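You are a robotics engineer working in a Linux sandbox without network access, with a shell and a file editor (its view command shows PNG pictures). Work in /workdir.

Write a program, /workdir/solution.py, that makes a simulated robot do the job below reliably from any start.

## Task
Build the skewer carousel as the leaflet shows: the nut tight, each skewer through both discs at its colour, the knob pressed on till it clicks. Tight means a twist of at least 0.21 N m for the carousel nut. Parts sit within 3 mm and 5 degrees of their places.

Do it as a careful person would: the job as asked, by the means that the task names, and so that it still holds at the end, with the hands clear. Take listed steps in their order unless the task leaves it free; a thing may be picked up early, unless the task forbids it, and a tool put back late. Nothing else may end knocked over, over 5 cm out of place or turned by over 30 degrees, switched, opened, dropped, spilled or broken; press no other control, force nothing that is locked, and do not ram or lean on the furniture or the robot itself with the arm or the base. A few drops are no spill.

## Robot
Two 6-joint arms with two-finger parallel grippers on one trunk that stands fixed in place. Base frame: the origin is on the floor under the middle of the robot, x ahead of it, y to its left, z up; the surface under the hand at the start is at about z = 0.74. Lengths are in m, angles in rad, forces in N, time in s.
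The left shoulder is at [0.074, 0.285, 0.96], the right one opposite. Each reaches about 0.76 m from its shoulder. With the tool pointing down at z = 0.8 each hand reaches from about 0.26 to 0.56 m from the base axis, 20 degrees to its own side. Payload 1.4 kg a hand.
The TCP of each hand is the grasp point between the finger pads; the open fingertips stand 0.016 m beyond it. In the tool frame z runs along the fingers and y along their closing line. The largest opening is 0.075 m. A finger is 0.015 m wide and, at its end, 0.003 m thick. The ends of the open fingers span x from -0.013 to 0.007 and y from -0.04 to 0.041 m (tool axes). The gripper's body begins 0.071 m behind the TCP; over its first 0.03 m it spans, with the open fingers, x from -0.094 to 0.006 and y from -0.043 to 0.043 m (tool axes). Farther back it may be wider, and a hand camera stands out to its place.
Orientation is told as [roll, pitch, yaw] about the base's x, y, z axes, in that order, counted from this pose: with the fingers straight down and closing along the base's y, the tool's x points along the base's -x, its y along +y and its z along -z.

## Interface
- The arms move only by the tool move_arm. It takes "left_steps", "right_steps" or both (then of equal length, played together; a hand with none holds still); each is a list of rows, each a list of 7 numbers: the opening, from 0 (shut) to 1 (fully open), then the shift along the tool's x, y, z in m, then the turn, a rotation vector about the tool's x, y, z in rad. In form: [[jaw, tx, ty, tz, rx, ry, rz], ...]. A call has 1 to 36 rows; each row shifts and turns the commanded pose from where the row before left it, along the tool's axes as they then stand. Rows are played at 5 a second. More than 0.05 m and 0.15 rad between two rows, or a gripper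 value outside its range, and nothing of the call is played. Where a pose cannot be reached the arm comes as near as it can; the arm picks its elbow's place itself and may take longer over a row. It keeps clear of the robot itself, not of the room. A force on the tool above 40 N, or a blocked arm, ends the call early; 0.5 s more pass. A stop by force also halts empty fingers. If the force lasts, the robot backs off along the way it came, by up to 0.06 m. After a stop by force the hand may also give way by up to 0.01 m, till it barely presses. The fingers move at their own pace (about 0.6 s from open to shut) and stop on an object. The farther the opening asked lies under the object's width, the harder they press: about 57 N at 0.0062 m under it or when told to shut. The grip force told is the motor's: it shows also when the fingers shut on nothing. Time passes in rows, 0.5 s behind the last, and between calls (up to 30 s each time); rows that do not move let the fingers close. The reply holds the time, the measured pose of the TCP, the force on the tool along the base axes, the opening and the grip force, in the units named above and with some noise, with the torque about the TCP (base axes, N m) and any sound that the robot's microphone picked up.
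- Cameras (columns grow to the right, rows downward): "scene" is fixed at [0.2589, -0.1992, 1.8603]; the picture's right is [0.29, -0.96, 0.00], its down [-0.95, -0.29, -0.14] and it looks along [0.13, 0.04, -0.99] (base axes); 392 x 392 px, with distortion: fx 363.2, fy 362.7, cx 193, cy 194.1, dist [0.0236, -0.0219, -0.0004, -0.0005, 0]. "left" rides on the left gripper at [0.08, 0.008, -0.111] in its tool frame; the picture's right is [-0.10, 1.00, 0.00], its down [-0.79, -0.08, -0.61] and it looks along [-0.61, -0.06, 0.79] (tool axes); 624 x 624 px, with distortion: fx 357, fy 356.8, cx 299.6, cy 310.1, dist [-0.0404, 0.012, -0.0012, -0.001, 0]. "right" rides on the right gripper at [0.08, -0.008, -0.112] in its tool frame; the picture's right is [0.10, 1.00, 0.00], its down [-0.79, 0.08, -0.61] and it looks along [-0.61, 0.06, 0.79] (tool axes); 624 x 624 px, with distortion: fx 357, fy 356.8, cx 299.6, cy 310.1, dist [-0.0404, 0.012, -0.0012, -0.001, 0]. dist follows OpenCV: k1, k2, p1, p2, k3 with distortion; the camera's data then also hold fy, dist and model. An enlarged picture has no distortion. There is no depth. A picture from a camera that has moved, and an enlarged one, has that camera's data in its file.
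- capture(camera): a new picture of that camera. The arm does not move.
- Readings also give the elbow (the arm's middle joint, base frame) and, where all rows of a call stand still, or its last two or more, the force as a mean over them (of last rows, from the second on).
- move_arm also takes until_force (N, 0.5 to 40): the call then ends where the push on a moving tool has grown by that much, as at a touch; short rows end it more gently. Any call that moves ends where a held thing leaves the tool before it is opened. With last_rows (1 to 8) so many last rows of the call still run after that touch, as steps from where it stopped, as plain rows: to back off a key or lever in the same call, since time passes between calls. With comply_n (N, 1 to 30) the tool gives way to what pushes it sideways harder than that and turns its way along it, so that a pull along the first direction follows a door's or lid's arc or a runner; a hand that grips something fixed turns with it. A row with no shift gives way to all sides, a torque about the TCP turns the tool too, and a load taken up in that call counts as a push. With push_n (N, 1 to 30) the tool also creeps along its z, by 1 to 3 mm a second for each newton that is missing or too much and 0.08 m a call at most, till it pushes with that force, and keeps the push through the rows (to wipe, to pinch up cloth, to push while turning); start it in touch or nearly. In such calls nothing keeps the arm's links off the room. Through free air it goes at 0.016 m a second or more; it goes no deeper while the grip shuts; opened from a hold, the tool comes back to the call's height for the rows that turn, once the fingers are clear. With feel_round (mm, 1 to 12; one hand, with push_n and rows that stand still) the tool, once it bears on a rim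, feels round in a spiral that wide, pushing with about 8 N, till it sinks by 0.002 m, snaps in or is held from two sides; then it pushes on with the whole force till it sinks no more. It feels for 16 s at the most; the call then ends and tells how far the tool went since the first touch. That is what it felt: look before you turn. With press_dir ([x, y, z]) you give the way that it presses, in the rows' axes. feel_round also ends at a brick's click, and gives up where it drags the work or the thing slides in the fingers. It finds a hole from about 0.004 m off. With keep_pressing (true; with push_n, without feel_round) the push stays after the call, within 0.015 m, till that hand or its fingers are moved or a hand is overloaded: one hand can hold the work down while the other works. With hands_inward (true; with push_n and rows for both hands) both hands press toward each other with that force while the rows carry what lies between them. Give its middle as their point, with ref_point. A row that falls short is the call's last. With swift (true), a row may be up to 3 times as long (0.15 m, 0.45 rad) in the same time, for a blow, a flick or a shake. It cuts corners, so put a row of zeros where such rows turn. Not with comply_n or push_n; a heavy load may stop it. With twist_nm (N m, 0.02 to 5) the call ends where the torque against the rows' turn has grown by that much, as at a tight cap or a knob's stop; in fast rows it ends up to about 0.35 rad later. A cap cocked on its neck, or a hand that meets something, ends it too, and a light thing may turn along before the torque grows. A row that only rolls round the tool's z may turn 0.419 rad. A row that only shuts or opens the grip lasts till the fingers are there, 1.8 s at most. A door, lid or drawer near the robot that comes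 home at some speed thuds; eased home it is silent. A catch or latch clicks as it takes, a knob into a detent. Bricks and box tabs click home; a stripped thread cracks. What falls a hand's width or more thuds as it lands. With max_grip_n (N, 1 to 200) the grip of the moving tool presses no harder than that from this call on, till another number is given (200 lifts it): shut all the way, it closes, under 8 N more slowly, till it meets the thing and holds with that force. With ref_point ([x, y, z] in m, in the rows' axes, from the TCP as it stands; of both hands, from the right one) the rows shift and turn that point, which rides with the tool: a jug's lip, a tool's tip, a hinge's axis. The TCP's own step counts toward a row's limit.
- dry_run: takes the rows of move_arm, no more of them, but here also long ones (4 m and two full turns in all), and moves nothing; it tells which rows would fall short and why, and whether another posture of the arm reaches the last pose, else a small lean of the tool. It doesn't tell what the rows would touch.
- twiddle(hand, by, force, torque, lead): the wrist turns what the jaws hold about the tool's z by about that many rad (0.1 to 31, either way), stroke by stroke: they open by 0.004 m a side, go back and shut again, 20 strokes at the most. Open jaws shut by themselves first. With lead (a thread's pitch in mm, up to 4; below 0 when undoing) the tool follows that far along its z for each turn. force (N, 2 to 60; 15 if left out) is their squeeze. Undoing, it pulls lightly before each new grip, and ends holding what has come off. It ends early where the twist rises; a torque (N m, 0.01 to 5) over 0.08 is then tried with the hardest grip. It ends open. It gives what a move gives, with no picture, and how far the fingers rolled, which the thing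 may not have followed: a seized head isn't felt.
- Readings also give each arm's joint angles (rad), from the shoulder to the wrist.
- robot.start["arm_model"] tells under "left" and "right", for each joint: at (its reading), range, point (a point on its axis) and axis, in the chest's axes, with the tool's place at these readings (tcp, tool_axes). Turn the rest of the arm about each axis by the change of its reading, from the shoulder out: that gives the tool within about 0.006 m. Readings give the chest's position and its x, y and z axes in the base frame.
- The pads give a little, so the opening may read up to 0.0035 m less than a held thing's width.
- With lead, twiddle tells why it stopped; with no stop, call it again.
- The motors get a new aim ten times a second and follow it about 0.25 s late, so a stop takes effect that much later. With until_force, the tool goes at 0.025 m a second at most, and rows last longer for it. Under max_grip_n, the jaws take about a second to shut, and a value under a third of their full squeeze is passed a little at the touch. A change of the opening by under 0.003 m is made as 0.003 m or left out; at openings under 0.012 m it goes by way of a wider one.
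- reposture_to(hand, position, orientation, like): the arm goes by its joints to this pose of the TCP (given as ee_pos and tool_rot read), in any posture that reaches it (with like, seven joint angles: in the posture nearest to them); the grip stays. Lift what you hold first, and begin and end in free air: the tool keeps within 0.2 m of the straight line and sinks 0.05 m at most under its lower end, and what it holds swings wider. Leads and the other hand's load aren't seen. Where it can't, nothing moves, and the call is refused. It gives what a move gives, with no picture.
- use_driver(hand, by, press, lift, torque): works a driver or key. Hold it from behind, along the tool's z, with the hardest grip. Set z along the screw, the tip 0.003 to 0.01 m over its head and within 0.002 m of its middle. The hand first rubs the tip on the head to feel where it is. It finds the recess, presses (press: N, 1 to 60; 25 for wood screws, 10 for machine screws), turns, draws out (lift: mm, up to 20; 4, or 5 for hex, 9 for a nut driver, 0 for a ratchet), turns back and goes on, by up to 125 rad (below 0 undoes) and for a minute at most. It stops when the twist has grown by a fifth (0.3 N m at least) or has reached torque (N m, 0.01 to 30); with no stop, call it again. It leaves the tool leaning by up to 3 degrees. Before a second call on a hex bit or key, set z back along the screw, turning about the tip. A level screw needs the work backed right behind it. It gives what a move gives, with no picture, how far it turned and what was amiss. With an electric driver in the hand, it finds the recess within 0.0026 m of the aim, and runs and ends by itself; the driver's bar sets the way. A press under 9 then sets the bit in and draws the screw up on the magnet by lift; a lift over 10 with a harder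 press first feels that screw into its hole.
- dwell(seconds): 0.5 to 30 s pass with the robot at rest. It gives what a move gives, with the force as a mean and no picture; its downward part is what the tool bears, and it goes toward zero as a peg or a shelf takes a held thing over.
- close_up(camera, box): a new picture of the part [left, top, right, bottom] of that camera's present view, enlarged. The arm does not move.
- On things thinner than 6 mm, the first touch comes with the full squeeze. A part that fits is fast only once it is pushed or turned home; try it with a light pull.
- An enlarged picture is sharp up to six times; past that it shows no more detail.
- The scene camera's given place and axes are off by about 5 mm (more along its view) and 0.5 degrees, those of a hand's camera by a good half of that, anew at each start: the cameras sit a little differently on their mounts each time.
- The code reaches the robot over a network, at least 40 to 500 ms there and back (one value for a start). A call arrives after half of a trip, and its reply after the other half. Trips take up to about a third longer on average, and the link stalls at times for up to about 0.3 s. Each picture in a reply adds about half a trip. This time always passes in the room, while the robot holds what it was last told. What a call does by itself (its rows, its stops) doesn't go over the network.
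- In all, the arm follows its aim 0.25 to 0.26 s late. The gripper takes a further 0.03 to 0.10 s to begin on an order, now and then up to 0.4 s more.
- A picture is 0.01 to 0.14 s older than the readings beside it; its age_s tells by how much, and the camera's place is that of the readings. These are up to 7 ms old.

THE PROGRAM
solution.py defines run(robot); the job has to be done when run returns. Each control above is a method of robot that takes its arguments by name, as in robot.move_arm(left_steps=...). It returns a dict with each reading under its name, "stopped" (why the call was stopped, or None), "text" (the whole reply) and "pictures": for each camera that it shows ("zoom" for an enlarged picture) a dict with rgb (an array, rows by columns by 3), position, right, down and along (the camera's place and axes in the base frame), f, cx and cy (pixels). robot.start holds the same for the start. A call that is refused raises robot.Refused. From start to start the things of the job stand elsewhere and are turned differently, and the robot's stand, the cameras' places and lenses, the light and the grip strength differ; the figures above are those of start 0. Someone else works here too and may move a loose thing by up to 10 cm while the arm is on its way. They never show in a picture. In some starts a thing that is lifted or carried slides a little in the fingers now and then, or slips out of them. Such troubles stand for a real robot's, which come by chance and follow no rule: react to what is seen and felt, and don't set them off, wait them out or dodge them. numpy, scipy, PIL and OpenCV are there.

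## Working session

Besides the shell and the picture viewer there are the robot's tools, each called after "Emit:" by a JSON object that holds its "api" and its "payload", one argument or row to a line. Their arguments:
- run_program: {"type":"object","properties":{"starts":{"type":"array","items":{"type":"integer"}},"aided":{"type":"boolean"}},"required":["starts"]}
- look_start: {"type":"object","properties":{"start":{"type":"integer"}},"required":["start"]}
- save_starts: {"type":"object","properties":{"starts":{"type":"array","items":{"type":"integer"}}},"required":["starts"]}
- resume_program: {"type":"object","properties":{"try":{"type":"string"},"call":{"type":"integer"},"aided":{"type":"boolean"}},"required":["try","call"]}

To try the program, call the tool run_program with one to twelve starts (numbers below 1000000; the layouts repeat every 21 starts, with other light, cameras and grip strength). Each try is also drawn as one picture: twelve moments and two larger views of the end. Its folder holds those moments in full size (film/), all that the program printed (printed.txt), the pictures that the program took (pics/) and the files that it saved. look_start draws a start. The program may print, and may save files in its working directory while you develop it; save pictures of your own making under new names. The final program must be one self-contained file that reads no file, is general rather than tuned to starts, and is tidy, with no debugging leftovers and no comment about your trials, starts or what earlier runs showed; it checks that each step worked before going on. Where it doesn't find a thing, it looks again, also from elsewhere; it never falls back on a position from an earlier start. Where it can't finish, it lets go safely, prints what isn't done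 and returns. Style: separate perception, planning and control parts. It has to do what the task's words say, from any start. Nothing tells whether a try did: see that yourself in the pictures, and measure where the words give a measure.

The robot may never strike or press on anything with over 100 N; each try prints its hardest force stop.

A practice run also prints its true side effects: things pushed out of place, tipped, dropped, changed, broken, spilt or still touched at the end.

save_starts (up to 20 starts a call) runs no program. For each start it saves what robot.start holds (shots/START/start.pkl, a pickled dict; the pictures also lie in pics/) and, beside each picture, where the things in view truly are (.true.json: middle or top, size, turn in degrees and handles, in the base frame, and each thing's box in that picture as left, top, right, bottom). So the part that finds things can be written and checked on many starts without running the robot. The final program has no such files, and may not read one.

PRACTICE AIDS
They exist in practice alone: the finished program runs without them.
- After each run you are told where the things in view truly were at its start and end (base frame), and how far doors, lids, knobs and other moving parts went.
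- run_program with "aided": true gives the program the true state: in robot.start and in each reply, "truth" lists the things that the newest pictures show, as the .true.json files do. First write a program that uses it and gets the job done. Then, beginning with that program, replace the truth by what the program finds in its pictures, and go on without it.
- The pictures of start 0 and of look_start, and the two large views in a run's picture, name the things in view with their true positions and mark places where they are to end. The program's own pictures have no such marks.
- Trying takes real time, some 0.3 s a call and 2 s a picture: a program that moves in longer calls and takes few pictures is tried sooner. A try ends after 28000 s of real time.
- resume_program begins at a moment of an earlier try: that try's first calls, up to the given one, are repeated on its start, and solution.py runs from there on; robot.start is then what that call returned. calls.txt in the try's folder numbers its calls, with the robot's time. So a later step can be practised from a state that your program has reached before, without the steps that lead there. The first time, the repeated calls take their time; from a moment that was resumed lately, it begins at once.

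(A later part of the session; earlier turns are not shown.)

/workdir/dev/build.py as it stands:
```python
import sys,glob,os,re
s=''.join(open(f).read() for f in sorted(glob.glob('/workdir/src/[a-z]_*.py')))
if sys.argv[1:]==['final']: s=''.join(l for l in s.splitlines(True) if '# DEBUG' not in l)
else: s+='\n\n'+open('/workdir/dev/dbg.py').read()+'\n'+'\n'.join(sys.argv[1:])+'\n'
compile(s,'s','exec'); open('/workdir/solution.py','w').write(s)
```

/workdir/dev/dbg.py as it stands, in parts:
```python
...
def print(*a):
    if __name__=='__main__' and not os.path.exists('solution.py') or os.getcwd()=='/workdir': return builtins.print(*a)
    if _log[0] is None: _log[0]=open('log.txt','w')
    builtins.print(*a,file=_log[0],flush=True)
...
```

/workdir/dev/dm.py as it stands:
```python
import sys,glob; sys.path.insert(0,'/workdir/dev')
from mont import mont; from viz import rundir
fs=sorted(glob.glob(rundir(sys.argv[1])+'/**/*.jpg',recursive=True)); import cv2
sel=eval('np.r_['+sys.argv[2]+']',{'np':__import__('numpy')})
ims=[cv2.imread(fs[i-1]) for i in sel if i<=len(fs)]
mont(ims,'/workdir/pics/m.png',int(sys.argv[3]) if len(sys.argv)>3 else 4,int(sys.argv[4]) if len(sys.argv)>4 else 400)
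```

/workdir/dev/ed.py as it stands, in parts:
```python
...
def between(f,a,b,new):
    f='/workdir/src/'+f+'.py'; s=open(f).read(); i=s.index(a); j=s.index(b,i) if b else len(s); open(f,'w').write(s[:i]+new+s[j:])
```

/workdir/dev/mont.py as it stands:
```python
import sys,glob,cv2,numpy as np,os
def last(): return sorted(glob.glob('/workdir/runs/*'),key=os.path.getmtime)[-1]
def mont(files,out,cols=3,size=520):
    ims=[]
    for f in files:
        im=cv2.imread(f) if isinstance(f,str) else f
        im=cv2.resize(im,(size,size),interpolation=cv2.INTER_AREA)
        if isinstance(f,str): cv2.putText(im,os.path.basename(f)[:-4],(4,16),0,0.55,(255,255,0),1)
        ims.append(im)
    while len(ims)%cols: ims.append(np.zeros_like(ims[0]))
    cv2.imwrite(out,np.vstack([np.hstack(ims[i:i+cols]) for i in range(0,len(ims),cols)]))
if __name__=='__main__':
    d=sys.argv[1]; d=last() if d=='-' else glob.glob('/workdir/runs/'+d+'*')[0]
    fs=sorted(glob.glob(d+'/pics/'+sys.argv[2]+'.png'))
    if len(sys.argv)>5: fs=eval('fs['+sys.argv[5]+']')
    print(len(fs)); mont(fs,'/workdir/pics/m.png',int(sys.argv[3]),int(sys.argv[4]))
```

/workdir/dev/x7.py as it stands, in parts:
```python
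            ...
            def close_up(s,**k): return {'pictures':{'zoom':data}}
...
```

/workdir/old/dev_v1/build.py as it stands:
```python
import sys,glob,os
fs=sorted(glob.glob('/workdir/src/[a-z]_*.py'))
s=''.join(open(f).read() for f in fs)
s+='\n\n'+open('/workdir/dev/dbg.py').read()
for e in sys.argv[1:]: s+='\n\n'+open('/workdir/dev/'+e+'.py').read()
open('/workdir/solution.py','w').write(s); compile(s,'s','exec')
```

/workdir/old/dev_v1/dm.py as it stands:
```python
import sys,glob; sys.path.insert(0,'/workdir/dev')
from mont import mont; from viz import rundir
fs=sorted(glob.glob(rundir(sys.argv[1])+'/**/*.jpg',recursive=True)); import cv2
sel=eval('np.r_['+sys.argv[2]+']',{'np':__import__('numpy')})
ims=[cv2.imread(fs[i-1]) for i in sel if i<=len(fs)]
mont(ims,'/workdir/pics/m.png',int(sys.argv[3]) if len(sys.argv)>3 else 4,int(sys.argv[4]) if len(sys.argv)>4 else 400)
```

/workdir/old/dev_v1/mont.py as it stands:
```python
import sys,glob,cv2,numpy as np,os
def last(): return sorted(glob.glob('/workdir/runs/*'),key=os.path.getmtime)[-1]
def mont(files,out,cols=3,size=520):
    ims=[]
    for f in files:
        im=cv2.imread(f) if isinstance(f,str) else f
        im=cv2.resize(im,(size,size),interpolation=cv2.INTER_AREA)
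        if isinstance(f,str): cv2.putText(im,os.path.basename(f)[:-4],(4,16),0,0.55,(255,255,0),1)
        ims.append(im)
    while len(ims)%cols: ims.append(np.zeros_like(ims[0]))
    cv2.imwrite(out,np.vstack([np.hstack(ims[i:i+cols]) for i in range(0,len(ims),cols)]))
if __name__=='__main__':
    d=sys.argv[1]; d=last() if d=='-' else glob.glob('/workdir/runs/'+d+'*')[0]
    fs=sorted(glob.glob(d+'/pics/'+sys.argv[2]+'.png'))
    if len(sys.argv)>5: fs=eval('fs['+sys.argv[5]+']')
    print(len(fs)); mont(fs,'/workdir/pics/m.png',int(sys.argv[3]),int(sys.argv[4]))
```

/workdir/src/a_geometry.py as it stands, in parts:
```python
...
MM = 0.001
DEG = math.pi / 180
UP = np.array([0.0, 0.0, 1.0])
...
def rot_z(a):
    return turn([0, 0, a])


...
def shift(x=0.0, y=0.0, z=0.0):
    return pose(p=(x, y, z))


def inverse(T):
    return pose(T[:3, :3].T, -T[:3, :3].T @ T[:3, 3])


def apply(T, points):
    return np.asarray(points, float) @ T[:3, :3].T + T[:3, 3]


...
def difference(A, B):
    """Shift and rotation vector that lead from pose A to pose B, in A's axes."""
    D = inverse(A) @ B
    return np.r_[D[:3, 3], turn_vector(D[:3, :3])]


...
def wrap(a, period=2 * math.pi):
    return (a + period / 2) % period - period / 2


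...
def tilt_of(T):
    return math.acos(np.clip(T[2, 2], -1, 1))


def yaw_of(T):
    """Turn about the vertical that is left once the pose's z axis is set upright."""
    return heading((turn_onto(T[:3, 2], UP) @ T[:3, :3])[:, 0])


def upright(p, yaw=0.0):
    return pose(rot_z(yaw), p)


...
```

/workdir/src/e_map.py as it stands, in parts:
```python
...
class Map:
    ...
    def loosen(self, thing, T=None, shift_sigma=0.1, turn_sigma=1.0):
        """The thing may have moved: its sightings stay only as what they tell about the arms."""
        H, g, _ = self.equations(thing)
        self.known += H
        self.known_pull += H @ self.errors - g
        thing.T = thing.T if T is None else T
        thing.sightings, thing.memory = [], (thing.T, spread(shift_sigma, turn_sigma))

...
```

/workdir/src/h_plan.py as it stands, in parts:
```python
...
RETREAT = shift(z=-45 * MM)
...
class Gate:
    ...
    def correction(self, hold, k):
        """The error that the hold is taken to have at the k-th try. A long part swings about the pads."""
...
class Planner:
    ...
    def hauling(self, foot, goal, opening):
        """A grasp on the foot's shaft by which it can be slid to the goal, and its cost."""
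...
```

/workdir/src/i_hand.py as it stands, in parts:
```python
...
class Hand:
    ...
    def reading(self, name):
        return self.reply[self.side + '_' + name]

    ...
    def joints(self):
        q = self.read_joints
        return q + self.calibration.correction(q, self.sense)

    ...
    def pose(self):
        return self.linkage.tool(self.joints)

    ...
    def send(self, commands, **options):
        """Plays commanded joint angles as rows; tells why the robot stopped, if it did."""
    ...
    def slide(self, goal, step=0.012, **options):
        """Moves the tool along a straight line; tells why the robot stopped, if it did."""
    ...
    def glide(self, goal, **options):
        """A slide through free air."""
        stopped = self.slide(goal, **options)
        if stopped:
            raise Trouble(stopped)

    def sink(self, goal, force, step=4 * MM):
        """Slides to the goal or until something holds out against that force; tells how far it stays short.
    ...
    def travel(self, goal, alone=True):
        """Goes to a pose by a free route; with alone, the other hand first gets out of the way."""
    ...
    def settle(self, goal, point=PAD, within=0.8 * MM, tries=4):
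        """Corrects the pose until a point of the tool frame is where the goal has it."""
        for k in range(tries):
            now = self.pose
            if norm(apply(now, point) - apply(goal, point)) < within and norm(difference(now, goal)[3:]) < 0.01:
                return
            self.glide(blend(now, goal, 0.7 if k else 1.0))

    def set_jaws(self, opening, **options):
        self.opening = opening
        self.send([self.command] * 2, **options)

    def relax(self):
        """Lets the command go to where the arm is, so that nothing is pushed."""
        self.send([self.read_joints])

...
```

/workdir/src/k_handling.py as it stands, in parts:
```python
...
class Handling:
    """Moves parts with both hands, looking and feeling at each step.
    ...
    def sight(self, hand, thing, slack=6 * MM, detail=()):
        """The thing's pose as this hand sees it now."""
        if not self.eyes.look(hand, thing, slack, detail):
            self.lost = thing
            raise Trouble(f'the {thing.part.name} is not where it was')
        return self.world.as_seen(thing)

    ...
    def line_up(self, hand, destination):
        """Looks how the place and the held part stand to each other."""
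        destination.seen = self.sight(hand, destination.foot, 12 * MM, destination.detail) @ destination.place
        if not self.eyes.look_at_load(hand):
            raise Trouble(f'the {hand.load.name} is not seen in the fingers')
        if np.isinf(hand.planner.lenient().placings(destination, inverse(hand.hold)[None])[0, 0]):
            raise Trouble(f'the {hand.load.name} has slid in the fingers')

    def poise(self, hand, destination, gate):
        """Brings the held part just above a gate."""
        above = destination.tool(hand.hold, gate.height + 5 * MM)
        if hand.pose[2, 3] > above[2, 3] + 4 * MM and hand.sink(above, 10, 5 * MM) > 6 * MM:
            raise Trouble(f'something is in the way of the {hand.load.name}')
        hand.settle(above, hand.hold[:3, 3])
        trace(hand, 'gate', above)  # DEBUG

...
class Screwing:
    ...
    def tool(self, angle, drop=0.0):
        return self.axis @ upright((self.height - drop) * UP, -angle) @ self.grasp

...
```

```bash
cd /workdir; cat src/d_parts.py src/b_arm.py
```

```text
# ======================================================================================
# The things of the job (millimetres; origin under the middle, square holes along x and y)
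# ======================================================================================

TABLE = 0.74
BOARD = TABLE + 8 * MM
HOLE_CIRCLE = 56 * MM
QUARTER = math.pi / 2


class Part:
    """rings: (inner radius, outer radius, bottom, top) of what it is made of. band: radius, bottom and top
    of the wall that the fingers take. seat: its height on the foot. detail: bottom and top of a slender
    stretch that is worth a picture of its own. turns: the poses in which it looks and fits the same.
    shown: as much of its shape as can be counted on to show where it stands. point: its sharp end alone."""

    def __init__(self, name, material, shape, rings, band, seat=0.0, detail=(), reversible=False):
        self.name, self.material, self.shape, self.seat = name, material, shape, seat * MM
        self.shown, self.point = shape, None
        self.rings, self.band = np.array(rings) * MM, np.array(band) * MM
        self.square, self.flat = bool(shape.lines or shape.bar), shape.radius > 0.05
        self.middle = np.array([0, 0, shape.height / 2])
        self.points = np.vstack([ring(r, z, 4 + int(400 * r)) for inner, outer, low, high in self.rings
                                 for r in np.arange(outer, inner + 0.1 * outer, -0.025)
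                                 for z in np.linspace(low, high, 2 + int((high - low) / 0.015))])
        _, radius, bottom, top = max(self.rings, key=lambda row: row[1])
        self.core = UP * (bottom + top) / 2
        self.flesh = np.vstack([ring(0.6 * radius, bottom + share * (top - bottom), 8) for share in (0.25, 0.75)])
        self.detail = np.array([p for z in detail for p in ring(12 * MM, z * MM, 4)])
        flips = [np.eye(4)] + [pose(rot_x(math.pi), 2 * self.middle)] * reversible
        self.turns = np.array([pose(rot_z(a * DEG)) @ flip for flip in flips
                               for a in range(0, 360, 90 if self.square else 15)])

    def distance(self, points):
        """Distance of points, given in the part's frame, from its surface."""
        rho, z = np.hypot(points[..., 0], points[..., 1]), points[..., 2]
        return np.min([corner_distance(np.maximum(rho - outer, inner - rho if inner else -1),
                                       np.maximum(z - top, bottom - z))
                       for inner, outer, bottom, top in self.rings], 0)


def box(xs, ys, zs):
    return Block(list(itertools.product(xs, ys, zs)))


def slab(length, width, height):
    return box((-length / 2, length / 2), (-width / 2, width / 2), (0, height))


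def corner_distance(a, b):
    return np.hypot(np.maximum(a, 0), np.maximum(b, 0)) + np.minimum(np.maximum(a, b), 0)


def square(z, half=7.0):
    corners = [(half, half, z), (-half, half, z), (-half, -half, z), (half, -half, z)]
    return [(corners[i], corners[i - 1]) for i in range(4)]


def eight_holes(z, radius):
    return [(x, y, z, radius) for x, y, _ in ring(HOLE_CIRCLE / MM, 0, 8)]


def sleeve(name, material, radius, height, seat):
    shape = Shape([(0, 0, ''), (radius, 0, 'es'), (radius, height, 'e'), (0, height, '')],
                  square(height) + square(0))
    return Part(name, material, shape, [(0, radius, 0, height)], (radius, 0, height), seat, reversible=True)


def disc(name, material, spots, seat):
    shape = Shape([(0, 0, ''), (70, 0, 'e'), (70, 4, 'e'), (16, 4, 'es'), (16, 20, 'e'), (0, 20, '')],
                  square(20), spots)
    return Part(name, material, shape, [(0, 70, 0, 4), (0, 16, 0, 20)], (16, 4, 20), seat)


def skewer(colour):
    head = [(2, 99.6, ''), (6.6, 99.6, 'e'), (7.5, 100.5, 'cs'), (7.5, 120.2, 'c'), (5.7, 122, 'e'), (0, 122, '')]
    part = Part(colour + ' skewer', colour, Shape([(0, 0, ''), (0.9, 0, 'es'), (2, 5.7, 's')] + head),
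                [(0, 2, 0, 100), (0, 7.5, 100, 122)], (7.5, 100, 122), 32.4, detail=(-8, 16))
    part.shown = Shape([(0, 0, ''), (2, 0, ''), (2, 75, 's')] + head)
    part.point = Shape([(0, 0, ''), (0.9, 0, 'es'), (2, 5.7, 's'), (2, 8, ''), (0, 8, '')], rough=0.17)
    return part


FOOT = Part('foot', 'black',
            Shape([(0, 0, ''), (94, 0, 'e'), (94, 8, 'e'), (90, 12, 'c'), (6.4, 12, ''), (6.4, 153.2, ''),
                   (3.8, 160, 's'), (3.8, 188.3, ''), (2.9, 189.8, 'e'), (0, 189.8, '')],
                  bar=[(6.75, 12), (6.75, 153.2), (4.1, 159.9)]),
            [(0, 94, 0, 12), (0, 8.5, 0, 158), (0, 4, 0, 190)], (6.75, 8, 153), detail=(135, 192))
PAN = Part('drip pan', 'steel',
           Shape([(0, 0, ''), (71, 0, 'es'), (79.5, 14, ''), (83, 14, 'e'), (83, 16, 'e'), (77.8, 16, 'e'),
                  (69, 3, 'e'), (16, 3, 'es'), (16, 20, 'e'), (0, 20, '')], square(20)),
           [(0, 72, 0, 3), (70, 83, 0, 16), (0, 16, 0, 20)], (16, 3, 20), 12)
SHORT_SPACER = sleeve('short spacer', 'black', 15, 16, 32)
SILVER_DISC = disc('silver disc', 'steel', eight_holes(4, 4.25), 48)
LONG_SPACER = sleeve('long spacer', 'steel', 14, 60, 68)
BLACK_DISC = disc('black disc', 'black', eight_holes(4.4, 3.0) + eight_holes(4.4, 11.6), 128)
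COLLAR = sleeve('brass collar', 'brass', 18, 14, 148)
NUT = Part('nut', 'brass',
           Shape([(0, 0, ''), (9, 0, 'es'), (9, 3, ''), (14.1, 4.4, 'c'), (14.9, 5.2, 'cs'), (14.9, 13.8, 'c'),
                  (14.1, 15, 'e'), (0, 15, '')], spots=[(0, 0, 15, 4.33), (0, 0, 0, 4.33)], rough=0.45),
           [(0, 9, 0, 4), (0, 15, 4, 15)], (15, 2, 15), 162)
KNOB = Part('knob', 'black',
            Shape([(0, 0, ''), (9.6, 0, 'es'), (9.6, 7.2, 'es'), (15.35, 10, 'cs'), (16, 11, 'cs'), (16, 21, 'cs'),
                   (14.5, 23.3, 'cs'), (11.7, 24, 'c'), (0, 24, '')], spots=[(0, 0, 0, 4.3)]),
            [(0, 9.6, 0, 10), (0, 16, 10, 24)], (16, 9, 23), 181)
SKEWERS = RED_SKEWER, GREEN_SKEWER = skewer('red'), skewer('green')
STACK = [PAN, SHORT_SPACER, SILVER_DISC, LONG_SPACER, BLACK_DISC, COLLAR]
LOOK_ALIKES = [(SHORT_SPACER, KNOB), (COLLAR, NUT)]
KIT = [PAN, SILVER_DISC, BLACK_DISC, *4 * SKEWERS, LONG_SPACER, SHORT_SPACER, KNOB, COLLAR, NUT]
STUD_TOP, BAR_TOP, THREAD_TOP, PITCH = FOOT.shape.height, 154 * MM, 169 * MM, 1.25 * MM
UPPER_HOLES, LOWER_HOLES = BLACK_DISC.seat + 4.4 * MM, SILVER_DISC.seat + 4 * MM
RACK_WIDTH, RACK_HEIGHT, RACK_END = 44 * MM, 42 * MM, 32 * MM


# ======================================================================================
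# The hand's own shape (millimetres, tool frame)
# ======================================================================================

FULL_OPENING = 0.075
PAD, FINGERTIPS = np.array([(2, 0, 11), (3, 0, 16)]) * MM
FINGER_SECTIONS = np.array([(16, -7, 2.3), (-11.5, -25.2, 7.1), (-40, -44, 19), (-62, -58, 24)])
FINGER_EDGE = 6.5
GRIPPER_BODY = box((-0.096, 0.008), (-0.045, 0.045), (-0.058, -0.101))
WRIST_AND_CAMERA = [box((-0.08, -0.008), (-0.036, 0.036), (-0.1, -0.2)),
                    box((-0.01, 0.106), (-0.026, 0.026), (-0.103, -0.14))]


def finger_shape(opening):
    """The edges of the fingers that the hand's camera sees."""
    g, x, lines = opening / 2 / MM, FINGER_EDGE, []
    for s in (1, -1):
        outer = [(x, s * (g + t), z) for z, _, t in FINGER_SECTIONS[:3]]
        inner = [(x, s * g, 16)] + [(back, s * g, z) for z, back, _ in FINGER_SECTIONS[:3:2]]
        lines += [(inner[0], outer[0]), *zip(outer, outer[1:]), *zip(inner, inner[1:])]
    shape = Shape([(0, 0, ''), (0.01, 0, '')], lines)
    shape.radius = 0.02
    return shape


def hand_blocks(opening):
    """The fingers and the gripper's body as solids."""
    g = opening / 2 / MM
    fingers = [[(x, s * y, z + 0.5) for z, back, t in FINGER_SECTIONS for x in (FINGER_EDGE + 0.5, back - 1)
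                for y in (g - 0.2, g + t + 0.5)] for s in (1, -1)]
    return [Block(np.array(corners) * MM) for corners in fingers] + [GRIPPER_BODY]


def arm_solids(linkage, q, opening):
    """Hand and forearm as (solid, pose)."""
    T, joints, _ = linkage.frames(q)
    corners = np.array(list(itertools.product((-0.035, 0.035), repeat=3)))
    links = [Block(np.vstack([a + corners, b + corners]) - T[:3, 3]) for a, b in zip(joints[2:4], joints[3:5])]
    return [(block, T) for block in hand_blocks(opening) + WRIST_AND_CAMERA] + [(link, pose(p=T[:3, 3])) for link in links]


def hand_balls(opening):
    """Centres and radii of balls that fill the hand; those of the fingertips come first."""
    g, balls = opening / 2 / MM, []
    for z in (14.9, 10, 5, 0, -6, -13, -21, -30, -40, -52, -62):
        back, t = (np.interp(-z, -FINGER_SECTIONS[:, 0], FINGER_SECTIONS[:, i]) for i in (1, 2))
        r = min(t / 2, 7)
        for x in np.linspace(FINGER_EDGE - r, back + r, 2 + int((FINGER_EDGE - back) / (4 + 1.2 * r))):
            balls += [(x, s * y, z, r) for s in (1, -1) for y in {g + r, g + t - r}]
    balls += [(x, y, z, 8) for x in np.linspace(-87, -1, 7) for y in np.linspace(-36, 36, 6) for z in (-78, -96)]
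    balls += [(-44, 0, z, 33) for z in (-115, -140)] + [(x, 0, -123, 12) for x in range(0, 80, 14)]
    balls += [(88, y, -121, 18) for y in (-8, 8)]
    balls = np.array(balls) * MM
    return balls[:, :3], balls[:, 3]


# ======================================================================================
# The arm's kinematics
# ======================================================================================

def about(axis, angles):
    """Rotation matrices about a base axis (0, 1 or 2), one for each angle."""
    R = np.zeros(np.shape(angles) + (3, 3))
    i, j = (axis + 1) % 3, (axis + 2) % 3
    R[..., axis, axis] = 1
    R[..., i, i] = R[..., j, j] = np.cos(angles)
    R[..., j, i], R[..., i, j] = np.sin(angles), -np.sin(angles)
    return R


class Linkage:
    """Closed-form kinematics. Joints: swing, shoulder, elbow, wrist pitch, wrist swing, roll."""

    def __init__(self, start, side):
        model = start['arm_model'][side]
        point = np.array(model['point']) + start['chest position']
        upper, fore, hinge = point[3] - point[1], point[4] - point[3], unit(model['axis'][5])
        wrist = point[5] + hinge * np.dot(point[4] - point[5], hinge)
        self.base = np.r_[point[0, :2], point[1, 2]]
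        self.shoulder, self.upper, self.fore = norm(point[1] - self.base), norm(upper), norm(fore)
        self.crank = model['at'][3] - math.acos(np.dot(unit(upper), unit(fore)))
        self.neck = norm(wrist - point[4])
        self.reach = np.array(model['tool_axes']) @ (np.add(model['tcp'], start['chest position']) - wrist)
        ranges = np.array(model['range'])
        self.limits = np.array([(-2.0, 2.0), ranges[1], (self.crank + 0.2, ranges[3, 1]), ranges[4],
                                (-1.3, 1.3), ranges[6]])

    def joints(self, T):
        """Joint angles for one or many tool poses; NaN beyond the arm's length."""
        R = T[..., :3, :3]
        wrist = T[..., :3, 3] - R @ self.reach - self.base
        swing = np.arctan2(wrist[..., 1], wrist[..., 0])
        local = about(2, -swing) @ R @ FINGERS_DOWN
        pitch = np.arctan2(local[..., 0, 2], local[..., 2, 2])
        out = np.hypot(wrist[..., 0], wrist[..., 1]) + self.neck * np.sin(pitch) - self.shoulder
        up = wrist[..., 2] + self.neck * np.cos(pitch)
        a, b, d = self.upper, self.fore, np.hypot(out, up)
        with np.errstate(invalid='ignore'):
            shoulder = np.arctan2(out, up) - np.arccos((a * a + d * d - b * b) / (2 * a * d))
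            elbow = np.arccos((d * d - a * a - b * b) / (2 * a * b)) + self.crank
        return np.stack([swing, shoulder, elbow, pitch + math.pi - shoulder - elbow,
                         -np.arcsin(np.clip(local[..., 1, 2], -1, 1)),
                         np.arctan2(local[..., 1, 0], local[..., 1, 1])], -1)

    def frames(self, q):
        """Tool pose, and a point on each joint's axis with that axis, for one or many sets of angles."""
        q = np.asarray(q, float)
        plane = about(2, q[..., 0])
        shoulder = self.base + self.shoulder * plane[..., 0]
        elbow = shoulder + self.upper * (plane @ about(1, q[..., 1]))[..., 2]
        knuckle = elbow + self.fore * (plane @ about(1, q[..., 1] + q[..., 2] - self.crank))[..., 2]
        pitched = plane @ about(1, q[..., 1:4].sum(-1) - math.pi)
        wrist = knuckle - self.neck * pitched[..., 2]
        swung = pitched @ about(0, q[..., 4])
        T = np.zeros(q.shape[:-1] + (4, 4))
        T[..., :3, :3] = swung @ about(2, q[..., 5]) @ FINGERS_DOWN
        T[..., :3, 3], T[..., 3, 3] = wrist + T[..., :3, :3] @ self.reach, 1
        points = np.stack([self.base + 0 * wrist, shoulder, elbow, knuckle, wrist, wrist], -2)
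        axes = np.stack([plane[..., 2]] + 3 * [plane[..., 1]] + [pitched[..., 0], swung[..., 2]], -2)
        return T, points, axes

    def tool(self, q):
        return self.frames(q)[0]

    def margin(self, q):
        """How far the angles stay from the joints' ends; negative where they cannot be taken."""
        room = np.minimum(q - self.limits[:, 0], self.limits[:, 1] - q).min(-1)
        return np.nan_to_num(room, nan=-1.0)
```

```bash
cd /workdir; cat dev/x_bind.py; cat dev/tr.sh; cat dev/blocks.py; python3 dev/blocks.py 043 | head -40; cat dev/ed.py
```

```text
def T_(hand):
    r=hand.robot.close_up(camera=hand.side,box=[0,0,624,624]); L={t['name']:t for t in r.get('truth',[])}
    f=[t for n,t in L.items() if 'foot' in n][0]; p=[t for n,t in L.items() if 'pan' in n][0]
    return 'pan-foot %s yaw %.1f tilt %s/%s'%((np.array(p['centre'])-f['centre'])*1000+[0,0,85],wrap(p['yaw']-f['yaw'],90),p['tilt'],f['tilt'])
def state(hand,d,label):
    D=difference(d.seen,hand.pose@hand.hold); r=hand.reply
    builtins.print('  %-10s off %s rot %s F %s M %s %s'%(label,D[:3]/MM,D[3:]/DEG,np.array(hand.reading('ft_force')),np.array(hand.reading('ft_torque'))*100,(r['stopped'] or '')[:40]))
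def comply_down(hand,d,by,n,force=None):
    goal=shift(z=-by)@hand.pose; o={'until_force':force} if force else {}
    hand.slide(goal,3*MM,comply_n=n,**o); hand.command=hand.read_joints; hand.sure=False
def comply_still(hand,n=1):
    hand.send([hand.command]*6,comply_n=n); hand.command=hand.read_joints
_pg=Handling.pass_gate
def pass_gate(self,hand,d,gate):
    if not gate.yaw: return _pg(self,hand,d,gate)
    hold=hand.hold
    for name,e in CASES:
        hand.hold=hold@twist(np.r_[e[0]*MM,e[1]*MM,0,np.array(e[2:])*DEG]); self.poise(hand,d,gate); builtins.print(name,e,T_(hand))
        if name=='comply': comply_down(hand,d,0.04,2,20); state(hand,d,name); comply_down(hand,d,0.02,2,20); state(hand,d,name)
        if name=='hard':
            for k in range(2): hand.slide(d.tool(hand.hold,0.11),3*MM,until_force=20); state(hand,d,name)
        if name=='still':
            for k in range(3): hand.slide(shift(z=0.11-d.height(hand.pose@hand.hold))@hand.pose,3*MM,until_force=12); state(hand,d,name); comply_still(hand); state(hand,d,'eased')
        builtins.print('  ',T_(hand))
        hand.relax(); hand.slide(shift(z=0.161-d.height(hand.pose@hand.hold))@hand.pose,5*MM); state(hand,d,'up')
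    raise Stop
Handling.pass_gate=pass_gate
CASES=[(n,e) for e in [(0,0,0,0,0),(0,0,2.5,0,0),(0,0,0,-2.5,0),(3,0,0,0,0),(0,0,0,0,-3)] for n in('hard','comply','still')]
for d in /workdir/runs/$1*; do echo "== $(basename $d) $(tail -1 $d/printed.txt) blocks $(grep -c BLOCKED $d/log.txt)"; grep -A1 "Trouble\|HEARD\|TEXT\|Traceback\|HANDOVER" $d/log.txt | grep "Trouble\|at call\|HEARD\|TEXT\|Traceback\|HANDOVER" | cut -c1-${2:-170} | uniq; done
import sys,glob,re
for pat in sys.argv[1:]:
  for f in sorted(glob.glob('/workdir/runs/%s*/log.txt'%pat)):
    out=[];cur=[];fy=ly=''
    for l in open(f):
        m=re.search(r'\] (look foot|load [a-z ]+|slid [a-z ]+) [01]\.\d\d.*yaw (\S+)',l)
        if m:
            if 'foot' in m[1]: fy=m[2]
            else: ly=m[2]
        if l.startswith('BLOCKED'): cur.append(('s' if 'still' in l else '')+'%.0f'%float(l.split()[-1])+('(%s/%s)'%(fy,ly) if not cur and 140<float(l.split()[-1])<162 else ''))
        if l.startswith('DONE') and cur: out.append(' '.join(l.split()[2:-6]).replace('put ','').replace('the ','')[:14]+':'+','.join(cur[:6])); cur=[]
    print(f[14:-8],' | '.join(out))
043_start23 
043_start28 red skewer 2:130
043_start29 black disc:152(-1.4/0.5) | red skewer 1:130
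043_start31 red skewer 1:132 | red skewer 3:131
043_start34 
def sub(f,a,b,n=1):
    f='/workdir/src/'+f+'.py' if '/' not in f else f
    s=open(f).read(); assert s.count(a)>=1,(f,a); assert n!=1 or s.count(a)==1,(f,'many',a); open(f,'w').write(s.replace(a,b))
def between(f,a,b,new):
    f='/workdir/src/'+f+'.py'; s=open(f).read(); i=s.index(a); j=s.index(b,i) if b else len(s); open(f,'w').write(s[:i]+new+s[j:])
```

```bash
cd /workdir; grep -n -m1 -A62 "DONE 1 " runs/043_start23/log.txt | cut -c1-190
```

```text
160:DONE 1 find the parts call 124 t=381 real 259
161-haul right [500.9 136.6] [350.9 116.6]
162-    c125 r travel off [ 1.5 -3.7 -1.5] rot 0.8 F [ 1.4  1.8 -1. ] Mz -0.04 gap 40.0
163-  [61 c126 r] look foot 0.76 tilt 0.4 err [-5.8  3.6  0.7] yaw 0.6 true tilt 0 change [-1.   2.5  0.9] [-0.3 -0.3 -0.1]
164-    c132 r haul off [30.8  1.7  7.8] rot 6.6 F [15.1  3.6 -1.3] Mz -0.13 gap 13.9
165-    c133 r haul off [ 0.7 -0.8  1. ] rot 0.5 F [15.6  4.3 -0.7] Mz 0.08 gap 13.9
166-    c134 r haul off [12.6  2.4  6.4] rot 4.0 F [10.  2.  1.] Mz -0.23 gap 13.9
167-  [62 c139 r] look foot 0.67 tilt 0.4 err [-5.1  1.5  0.2] yaw 2.0 true tilt 0 change [-15.   -5.5   0.3] [0.4 0.2 2.1]
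168-pick drip pan left direct  cost 0.0 lean 50 at [393.9 -89.1 745.9] tilt 1
169-    c141 r travel off [ 0.2 -2.5  1.6] rot 0.2 F [ 0.   1.5 -2.1] Mz -0.01 gap 39.8
170-    c143 l travel off [ 0.5  0.2 -1.3] rot 0.2 F [ 0.  -0.7  2. ] Mz 0.01 gap 46.0
171-  [63 c144 l] look drip pan 0.64 tilt 1.2 err [-4.5 -2.6  3.3] yaw 0.2 true tilt 0 change [ 0.4 -2.8  5.3] [-0.5 -0.1 -0.4]
172-  [64 c146 l] look drip pan 0.57 tilt 1.0 err [-5.6 -2.4 -0.1] yaw -0.6 true tilt 0 change [-1.2 -1.9  1. ] [-0.2 -0.1 -1. ]
173-    c151 l sink off [-0.4  1.   0.8] rot 0.4 F [-2.   2.3  2. ] Mz 0.00 gap 46.0
174-    c153 l shut off [ 0.6  0.3 -0. ] rot 0.3 F [-0.8 -0.9  2.2] Mz 0.05 gap 31.2
175-  [65 c155 l] load drip pan 0.68 tilt 1.6 err [-4.7 -2.3  1.2] yaw 0.4 true tilt 2 change [ 0.3 -0.6  0.6] [ 0.3  0.2 -0. ]
176-    c156 l travel off [-4.4  5.1 -7.2] rot 2.0 F [ 2.4 -1.2  0. ] Mz 0.02 gap 31.2
177-  [66 c158 l] look foot 0.72 tilt 0.8 err [-1.4  0.2  4.9] yaw 1.1 true tilt 0 change [ 0.2 -3.8  5. ] [-0.9 -0.1 -0.7]
178-  [67 c159 l] load drip pan 0.66 tilt 2.5 err [-1.5  3.7  1.7] yaw -0.0 true tilt 3 change [ 0.3 -0.3 -0.3] [ 0. -0. -0.]
179-    c160 l sink off [-0.2  0.4  0.1] rot 0.3 F [ 1.8  0.  -0.8] Mz -0.02 gap 31.2
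180-    c160 l gate off [-0.2  0.4  0.1] rot 0.3 F [ 1.8  0.  -0.8] Mz -0.02 gap 31.2
181-    c161 l sink off [ 0.6 -0.2  1.4] rot 0.1 F [ 1.1  0.5 -0.6] Mz -0.02 gap 31.2
182-    c162 l sink off [ 0.9 -1.5 -0.3] rot 0.1 F [-0.9 -0.2  0.7] Mz 0.05 gap 31.2
183-    c166 l gate off [-0.6  0.4 -0.7] rot 0.1 F [ 2.4 -1.4 -1.7] Mz 0.00 gap 31.2
184-    c167 l sink off [ 0.9 -0.9 12.4] rot 0.8 F [ 1.6  0.1 -2.1] Mz -0.02 gap 31.2 STOP
185-    c168 l sink off [ 1.2 -1.  11.4] rot 1.0 F [-1.1  0.1 -0.9] Mz 0.01 gap 31.2 STOP
186-BLOCKED at 151.4
187-    c170 l sink off [ 1.3 -1.4  6.2] rot 0.5 F [ 0.2 -0.4 -3.7] Mz 0.05 gap 31.0 STOP
188-    c171 l sink off [ 1.1 -1.3  5.8] rot 0.5 F [-1.4 -0.7 -0.8] Mz 0.13 gap 31.0 STOP
189-    c172 l sink off [ 1.6 -1.1 83.1] rot 0.4 F [-0.6 -0.9 -5. ] Mz 0.16 gap 31.0 STOP
190-    c173 l sink off [ 1.7 -0.9 82.7] rot 0.4 F [ 1.1 -1.9 -4.3] Mz 0.20 gap 31.0 STOP
191-release at 145.7 planned 63.0 seat 12.0
192-    c174 l sink off [ 1.9 -1.2 82.3] rot 0.6 F [-2.7  1.8 -2.1] Mz 0.16 gap 31.0 STOP
193-    c175 l sink off [ 1.7 -0.9 81.5] rot 0.6 F [ 0.1 -0.7 -3.5] Mz 0.18 gap 31.0 STOP
194-release at 144.5 planned 63.0 seat 12.0
195-    c176 l sink off [ 1.2 -1.3 81.6] rot 0.5 F [-3.7  1.9 -1.8] Mz 0.13 gap 31.0 STOP
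196-    c177 l sink off [ 1.  -1.1 81.9] rot 0.4 F [-0.4 -1.2 -6.6] Mz 0.15 gap 31.0 STOP
197-release at 144.9 planned 63.0 seat 12.0
198-    c178 l sink off [ 1.3 -1.1 81.3] rot 0.4 F [-1.3  0.3 -5.2] Mz 0.22 gap 31.0 STOP
199-    c179 l sink off [ 1.3 -1.5 81. ] rot 0.4 F [ 0.5 -0.6 -4.2] Mz 0.13 gap 31.0 STOP
200-release at 144.0 planned 63.0 seat 12.0
201-Trouble at "put the drip pan on": the drip pan sticks on its way down
202-   at call 179 lower < put_in < install < attempt
203-    c184 l travel off [-3.8  2.2 -5.8] rot 1.3 F [ 0.8 -1.9 -1.9] Mz 0.00 gap 31.0
204-  [68 c186 l] look foot 0.69 tilt 0.5 err [-3.6  4.1  2.8] yaw -2.5 true tilt 0 change [-3.4 -0.5  2.7] [-0.4 -0.2 -6.1]
205-  [69 c187 l] load drip pan 0.65 tilt 2.2 err [-1.7  3.8  1.4] yaw 4.6 true tilt 2 change [-0.6  0.5  0. ] [ 0.5  0.6 -0. ]
206-    c188 l sink off [-1.   1.1 -0.2] rot 0.6 F [ 1.  -0.7 -1. ] Mz 0.06 gap 31.0
207-    c192 l gate off [-0.2  0.1 -0.2] rot 0.1 F [-0.8  1.  -1. ] Mz 0.01 gap 31.0
208-    c193 l sink off [-0.6 -1.6  1.9] rot 0.3 F [ 0.2  0.4 -0.5] Mz 0.03 gap 31.0
209-    c194 l sink off [ 1.1 -0.2 -0.2] rot 0.2 F [-0.5 -0.6 -0.1] Mz 0.03 gap 31.0
210-    c195 l sink off [ 0.3  0.4 -0. ] rot 0.1 F [-1.6  1.2  0. ] Mz -0.03 gap 31.0
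211-    c195 l gate off [ 0.3  0.4 -0. ] rot 0.1 F [-1.6  1.2  0. ] Mz -0.03 gap 31.0
212-    c196 l sink off [ 1.3 -1.8 14.1] rot 0.8 F [-1.8 -0.4 -0.4] Mz 0.02 gap 31.0 STOP
213-    c197 l sink off [ 1.5 -2.1 13.4] rot 1.0 F [-3.5  2.   1.2] Mz 0.05 gap 31.0 STOP
214-BLOCKED at 153.4
215-    c199 l sink off [ 2.9 -2.6 11.3] rot 1.4 F [-2.4  1.6  2. ] Mz 0.12 gap 31.0 STOP
216-    c200 l sink off [ 2.5 -2.7 10.5] rot 1.4 F [-3.3  1.3 -0.6] Mz 0.07 gap 31.0 STOP
217-BLOCKED still at 150.5
218-    c205 l gate off [-0.7  0.1 -0.2] rot 0.3 F [-0.3  0.9  1.8] Mz -0.04 gap 31.0
219-    c206 l sink off [-0.4 -1.1 17.8] rot 0.5 F [ 0.1 -0.8 -1.2] Mz 0.01 gap 31.0 STOP
220-    c207 l sink off [-0.6 -3.3 13.7] rot 1.3 F [-3.6  1.5  1.3] Mz 0.03 gap 31.0 STOP
221-    c208 l sink off [-0.9 -3.8 14.1] rot 1.0 F [ 1.4 -0.8 -1.5] Mz 0.05 gap 31.0 STOP
222-BLOCKED at 154.1
```

```bash
cd /workdir; cp -r src src_bak_044; cd dev; python3 - <<'EOF'
from ed import *
between('i_hand','    def follow(self','    def slide(','''    def commands(self, path, keep=True):
        """What to command for a path of true joint angles. With keep, the present lead over the arm stays."""
        lead, sense, last, commands = self.command - self.read_joints, self.sense, self.joints, []
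        for k, q in enumerate(path):
            sense, last = np.clip(sense + (q - last) / self.PLAY, -1, 1), q
            share = 1 if keep else 1 - (k + 1) / len(path)
            commands.append(q - self.calibration.correction(q, sense) + share * lead)
        return commands

    def follow(self, path, keep=True, **options):
        return self.send(self.commands(path, keep), **options)

''')
EOF
cat > x_wrig.py <<'EOF'
def truth_off(hand,name='pan'):
    r=hand.robot.close_up(camera=hand.side,box=[0,0,624,624]); L={t['name']:t for t in r.get('truth',[])}
    f=[t for n,t in L.items() if 'foot' in n][0]; p=[t for n,t in L.items() if name in n][0]
    return (np.array(p['centre'])-f['centre'])*1000+[0,0,95-hand.load.shape.height*500],wrap(p['yaw']-f['yaw'],90),p['tilt']
def wrig(self,hand,d,amp,lat,push,n=16):
    height=d.height(hand.pose@hand.hold); s=np.sign(hand.reading('ft_torque')[2]) or 1
    poses=[shift(*lat*MM*min(1,k/2)*np.array([math.cos(k*1.1),math.sin(k*1.1)]))@d.tool(hand.hold,height-min(push,push/2*k)*MM,s*amp*DEG*math.sin(k*math.pi/4)) for k in range(1,n+1)]
    log=[]
    for c in hand.commands(hand.linkage.joints(np.array(poses))):
        hand.send([c]); D=difference(d.seen,hand.pose@hand.hold); log.append('%.1f/%.0f/%.0f'%((height-D[2])/MM,hand.reading('ft_force')[2],100*hand.reading('ft_torque')[2]))
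        if height-D[2]>0.6*push*MM: break
    else: print('   wrig FAIL',' '.join(log)); return False
    print('   wrig ok',' '.join(log),'adopt',D[:2]/MM,D[5]/DEG)
    d.seen=d.seen@upright([*D[:2],0],D[5]); return True
_pg=Handling.pass_gate
def pass_gate(self,hand,d,gate):
    if not gate.yaw: return _pg(self,hand,d,gate)
    for e,opt in CASES:
        self.poise(hand,d,gate); off,yaw,tilt=truth_off(hand)
        d.seen=shift(*(np.array(e[:2])-off[:2])*MM,(d.height(hand.pose@hand.hold)-off[2]*MM))@d.seen@pose(rot_z((e[2]-yaw)*DEG))
        self.poise(hand,d,gate); print('CASE',e,opt,'natural',off,yaw,'now',*truth_off(hand)); n0=hand.robot.n; res=[]
        for k in range(4):
            short=hand.sink(d.tool(hand.hold,0.12),opt[0],2*MM if k==0 else 4*MM); res.append('%.0f'%(120+short/MM))
            if short<5*MM: break
            res.append('w+' if wrig(self,hand,d,*opt[1:]) else 'w-')
        o=truth_off(hand); builtins.print(e,opt,'|',' '.join(res),'| calls',hand.robot.n-n0,'Mz %.2f'%hand.reading('ft_torque')[2],'z %.0f yaw %.1f tilt %s'%(o[0][2],o[1],o[2]))
        hand.relax(); hand.slide(shift(z=0.2-d.height(hand.pose@hand.hold))@hand.pose,6*MM)
        self.world.loosen(d.foot,None,3*MM,3*DEG); self.line_up(hand,d); _pg(self,hand,d,d.gates[0])
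    raise Stop
Handling.pass_gate=pass_gate
ERR=[(0,0,0),(3,0,0),(0,3,0),(-3,0,0),(0,-3,0),(0,0,4),(0,0,-4),(2,2,4),(-2,-2,-4),(0,0,7)]
CASES=[(e,o) for e in ERR for o in [(9,4,4,8),(14,4,4,8)]]
EOF
cd ..; python3 dev/build.py "RESUME=('043_start23',1)" MAX_FAILS=1 "exec(open('/workdir/dev/x_wrig.py').read())"
```

```text
(no output)
```

Emit:
{"api": "resume_program", "payload": {
  "try": "043_start23",
  "call": 124,
  "aided": true
}}

```text
start 23: the program ran to its end; ended at 407 s after 16 calls; force stops 0; side effects: carousel foot is still touched; picture: runs/045_start23/film.png
truly, at the start (base frame, m): carousel foot middle [0.505, 0.136, 0.835], turned 6.0 degrees; drip pan middle [0.399, -0.089, 0.758], turned -90.0 degrees; short spacer middle [0.379, 0.47, 0.756], turned 173.0 degrees; silver skewer disc middle [0.525, 0.34, 0.758], turned -91.0 degrees; long spacer middle [0.6, 0.441, 0.778], turned -131.0 degrees; black skewer disc middle [0.359, 0.342, 0.758], turned -91.0 degrees; brass collar middle [0.348, 0.536, 0.752], turned 47.0 degrees; red skewer middle [0.337, -0.237, 0.809], turned -90.0 degrees; green skewer middle [0.409, -0.236, 0.809], turned -90.0 degrees; red skewer middle [0.373, -0.236, 0.809], turned -90.0 degrees; green skewer middle [0.517, -0.236, 0.809], turned -90.0 degrees; red skewer middle [0.445, -0.236, 0.809], turned -90.0 degrees; green skewer middle [0.553, -0.236, 0.809], turned -90.0 degrees; red skewer middle [0.481, -0.236, 0.809], turned -90.0 degrees; green skewer middle [0.589, -0.235, 0.809], turned -90.0 degrees; carousel nut middle [0.591, -0.054, 0.755], turned 143.0 degrees
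truly, at the end (base frame, m): carousel foot middle [0.417, 0.095, 0.835], turned -11.0 degrees; drip pan middle [0.399, -0.09, 0.758], turned -90.0 degrees; short spacer middle [0.379, 0.47, 0.756], turned 173.0 degrees; silver skewer disc middle [0.525, 0.34, 0.758], turned -91.0 degrees; long spacer middle [0.6, 0.441, 0.778], turned -131.0 degrees; black skewer disc middle [0.359, 0.342, 0.758], turned -91.0 degrees; brass collar middle [0.348, 0.536, 0.752], turned 47.0 degrees; green skewer middle [0.409, -0.238, 0.809], turned -90.0 degrees; red skewer middle [0.373, -0.238, 0.809], turned -90.0 degrees; green skewer middle [0.517, -0.237, 0.809], turned -90.0 degrees; red skewer middle [0.445, -0.238, 0.809], turned -90.0 degrees; green skewer middle [0.553, -0.236, 0.809], turned -90.0 degrees; red skewer middle [0.481, -0.237, 0.809], turned -90.0 degrees; green skewer middle [0.589, -0.236, 0.809], turned -90.0 degrees; carousel nut middle [0.591, -0.055, 0.755], turned 143.0 degrees; lifting knob middle [0.639, -0.15, 0.752], turned -150.0 degrees
steps done 1 fails 1 calls 140 real 15 cpu 1 MB 136
```

```bash
cd /workdir; cat runs/045_start23/log.txt | cut -c1-200; tail -8 runs/045_start23/calls.txt | cut -c1-200; python3 dev/dm.py 045_start23 1 2 2 500 2>&1 | tail -1; ls runs/045_start23/dbg
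```

```text
haul right [500.9 136.6] [350.9 116.6]
    c125 r travel off [ 1.2 -3.2 -1.3] rot 0.9 F [1.  0.2 0.3] Mz -0.05 gap 40.0
  [1 c126 r] look foot 0.76 tilt 0.5 err [-6.   3.6  0.7] yaw 0.6 true tilt 0 change [-1.1  2.6  0.8] [-0.3 -0.4 -0.1]
    c133 r haul off [30.1  2.7  8.1] rot 6.7 F [15.9  4.3  0. ] Mz -0.09 gap 13.9
    c134 r haul off [ 0.9 -0.4  0.9] rot 0.6 F [15.2  5.2 -2. ] Mz -0.25 gap 13.9
    c135 r haul off [34.   3.9 14.8] rot 11.0 F [19.5 -1.7  5.7] Mz 0.22 gap 13.9
  [2 c140 r] look foot 0.49 tilt 2.7 err [-10.7  10.5  -6.9] yaw 13.6 true tilt 0 change [  4.  -13.5  -6.7] [ 2.7  0.1 -2. ]
Trouble at "put the drip pan on": the foot is not where it was
   at call 140 sight < haul < fetch_foot < install < attempt
STOPPED
133 395.1 s move_arm
134 398.6 s move_arm
135 401.7 s move_arm
136 403.1 s move_arm
137 404.6 s move_arm
138 406.3 s move_arm
139 406.6 s close_up
140 407.1 s close_up
001.jpg
001.pkl
002.jpg
002.pkl
```

```bash
cd /workdir; ls runs/045_start23/film; cat dev/dm.py | head -20
```

```text
00_381s.png
01_381s.png
02_381s.png
03_402s.png
04_402s.png
05_402s.png
06_402s.png
07_402s.png
08_402s.png
09_407s.png
10_407s.png
11_407s.png
import sys,glob; sys.path.insert(0,'/workdir/dev')
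from mont import mont; from viz import rundir
fs=sorted(glob.glob(rundir(sys.argv[1])+'/**/*.jpg',recursive=True)); import cv2
sel=eval('np.r_['+sys.argv[2]+']',{'np':__import__('numpy')})
ims=[cv2.imread(fs[i-1]) for i in sel if i<=len(fs)]
mont(ims,'/workdir/pics/m.png',int(sys.argv[3]) if len(sys.argv)>3 else 4,int(sys.argv[4]) if len(sys.argv)>4 else 400)
```

View /workdir/runs/045_start23/film.png

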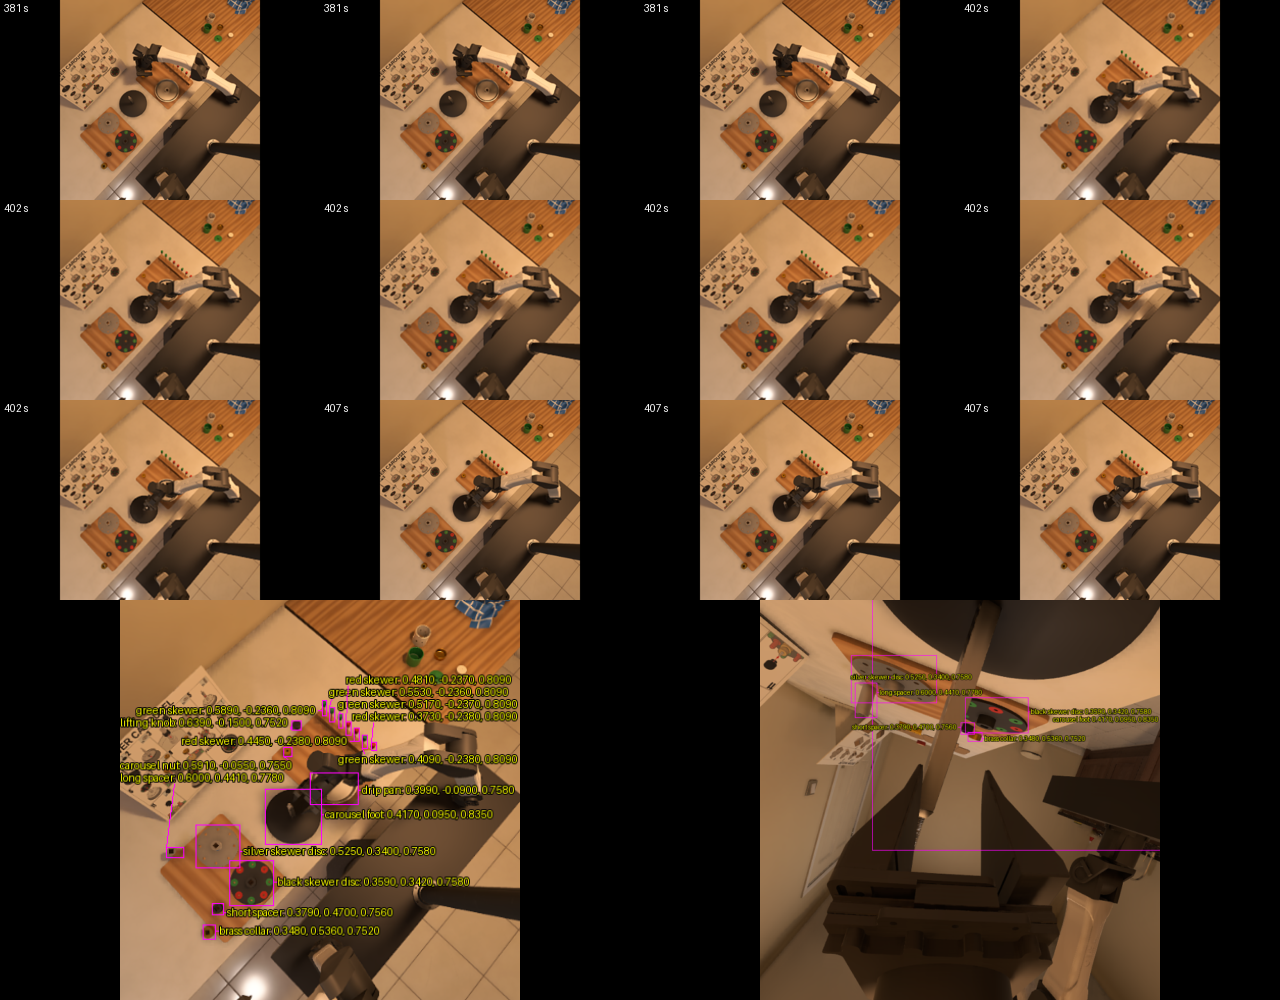

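```bash
cd /workdir; cat > dev/x_haul.py <<'EOF'
def haul(self, foot, goal):
    opening = 0.04
    grasp, _, hand = min(((*hand.planner.hauling(foot, goal, opening), hand) for hand in self.hands), key=lambda option: option[1])
    hand.opening = opening
    builtins.print(hand.side,'grasp z',grasp[:3,3]/MM,'tool z',(foot.T@grasp)[:3,2].round(2).tolist(), foot.T[:2,3]/MM, goal[:2,3]/MM)
    for body,T in self.world.fixtures: builtins.print(apply(T,body.corners)[1::2,:2].ravel()/MM)
    hand.travel(foot.T @ grasp @ RETREAT)
    seen = self.sight(hand, foot, 12 * MM)
    hand.settle(seen @ grasp @ shift(z=-0.035), within=2 * MM)
    hand.glide(seen @ grasp)
    hand.settle(seen @ grasp, within=1.5 * MM, tries=2)
    hand.set_jaws(0)
    hold = inverse(hand.pose) @ seen
    def show(label):
        r=hand.robot.close_up(camera=hand.side,box=[0,0,624,624]); f=[t for t in r['truth'] if 'foot' in t['name']][0]
        T=hand.pose@hold; p=apply(T,grasp[2,3]*UP)
        builtins.print(label,'read',p/MM,'yaw %.1f tilt %.1f'%(yaw_of(T)/DEG,tilt_of(T)/DEG),'true',np.array(f['centre'])/MM,f['yaw'],f['tilt'],'F',np.array(hand.reading('ft_force')),'lead',difference(hand.linkage.tool(hand.read_joints),hand.linkage.tool(hand.command))[:3]/MM)
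    show('grip')
    for share in np.arange(1,11)/10:
        hand.glide(shift(*share * (goal - seen)[:2, 3],LIFT) @ seen @ inverse(hold), step=0.006); show('%.1f'%share)
    hand.relax(); show('relax'); hand.relax(); show('relax'); hand.set_jaws(opening); show('open')
    raise Stop
Handling.haul=haul
LIFT=0
EOF
python3 dev/build.py "RESUME=('043_start23',1)" MAX_FAILS=1 "exec(open('/workdir/dev/x_haul.py').read())"
```

```text
(no output)
```

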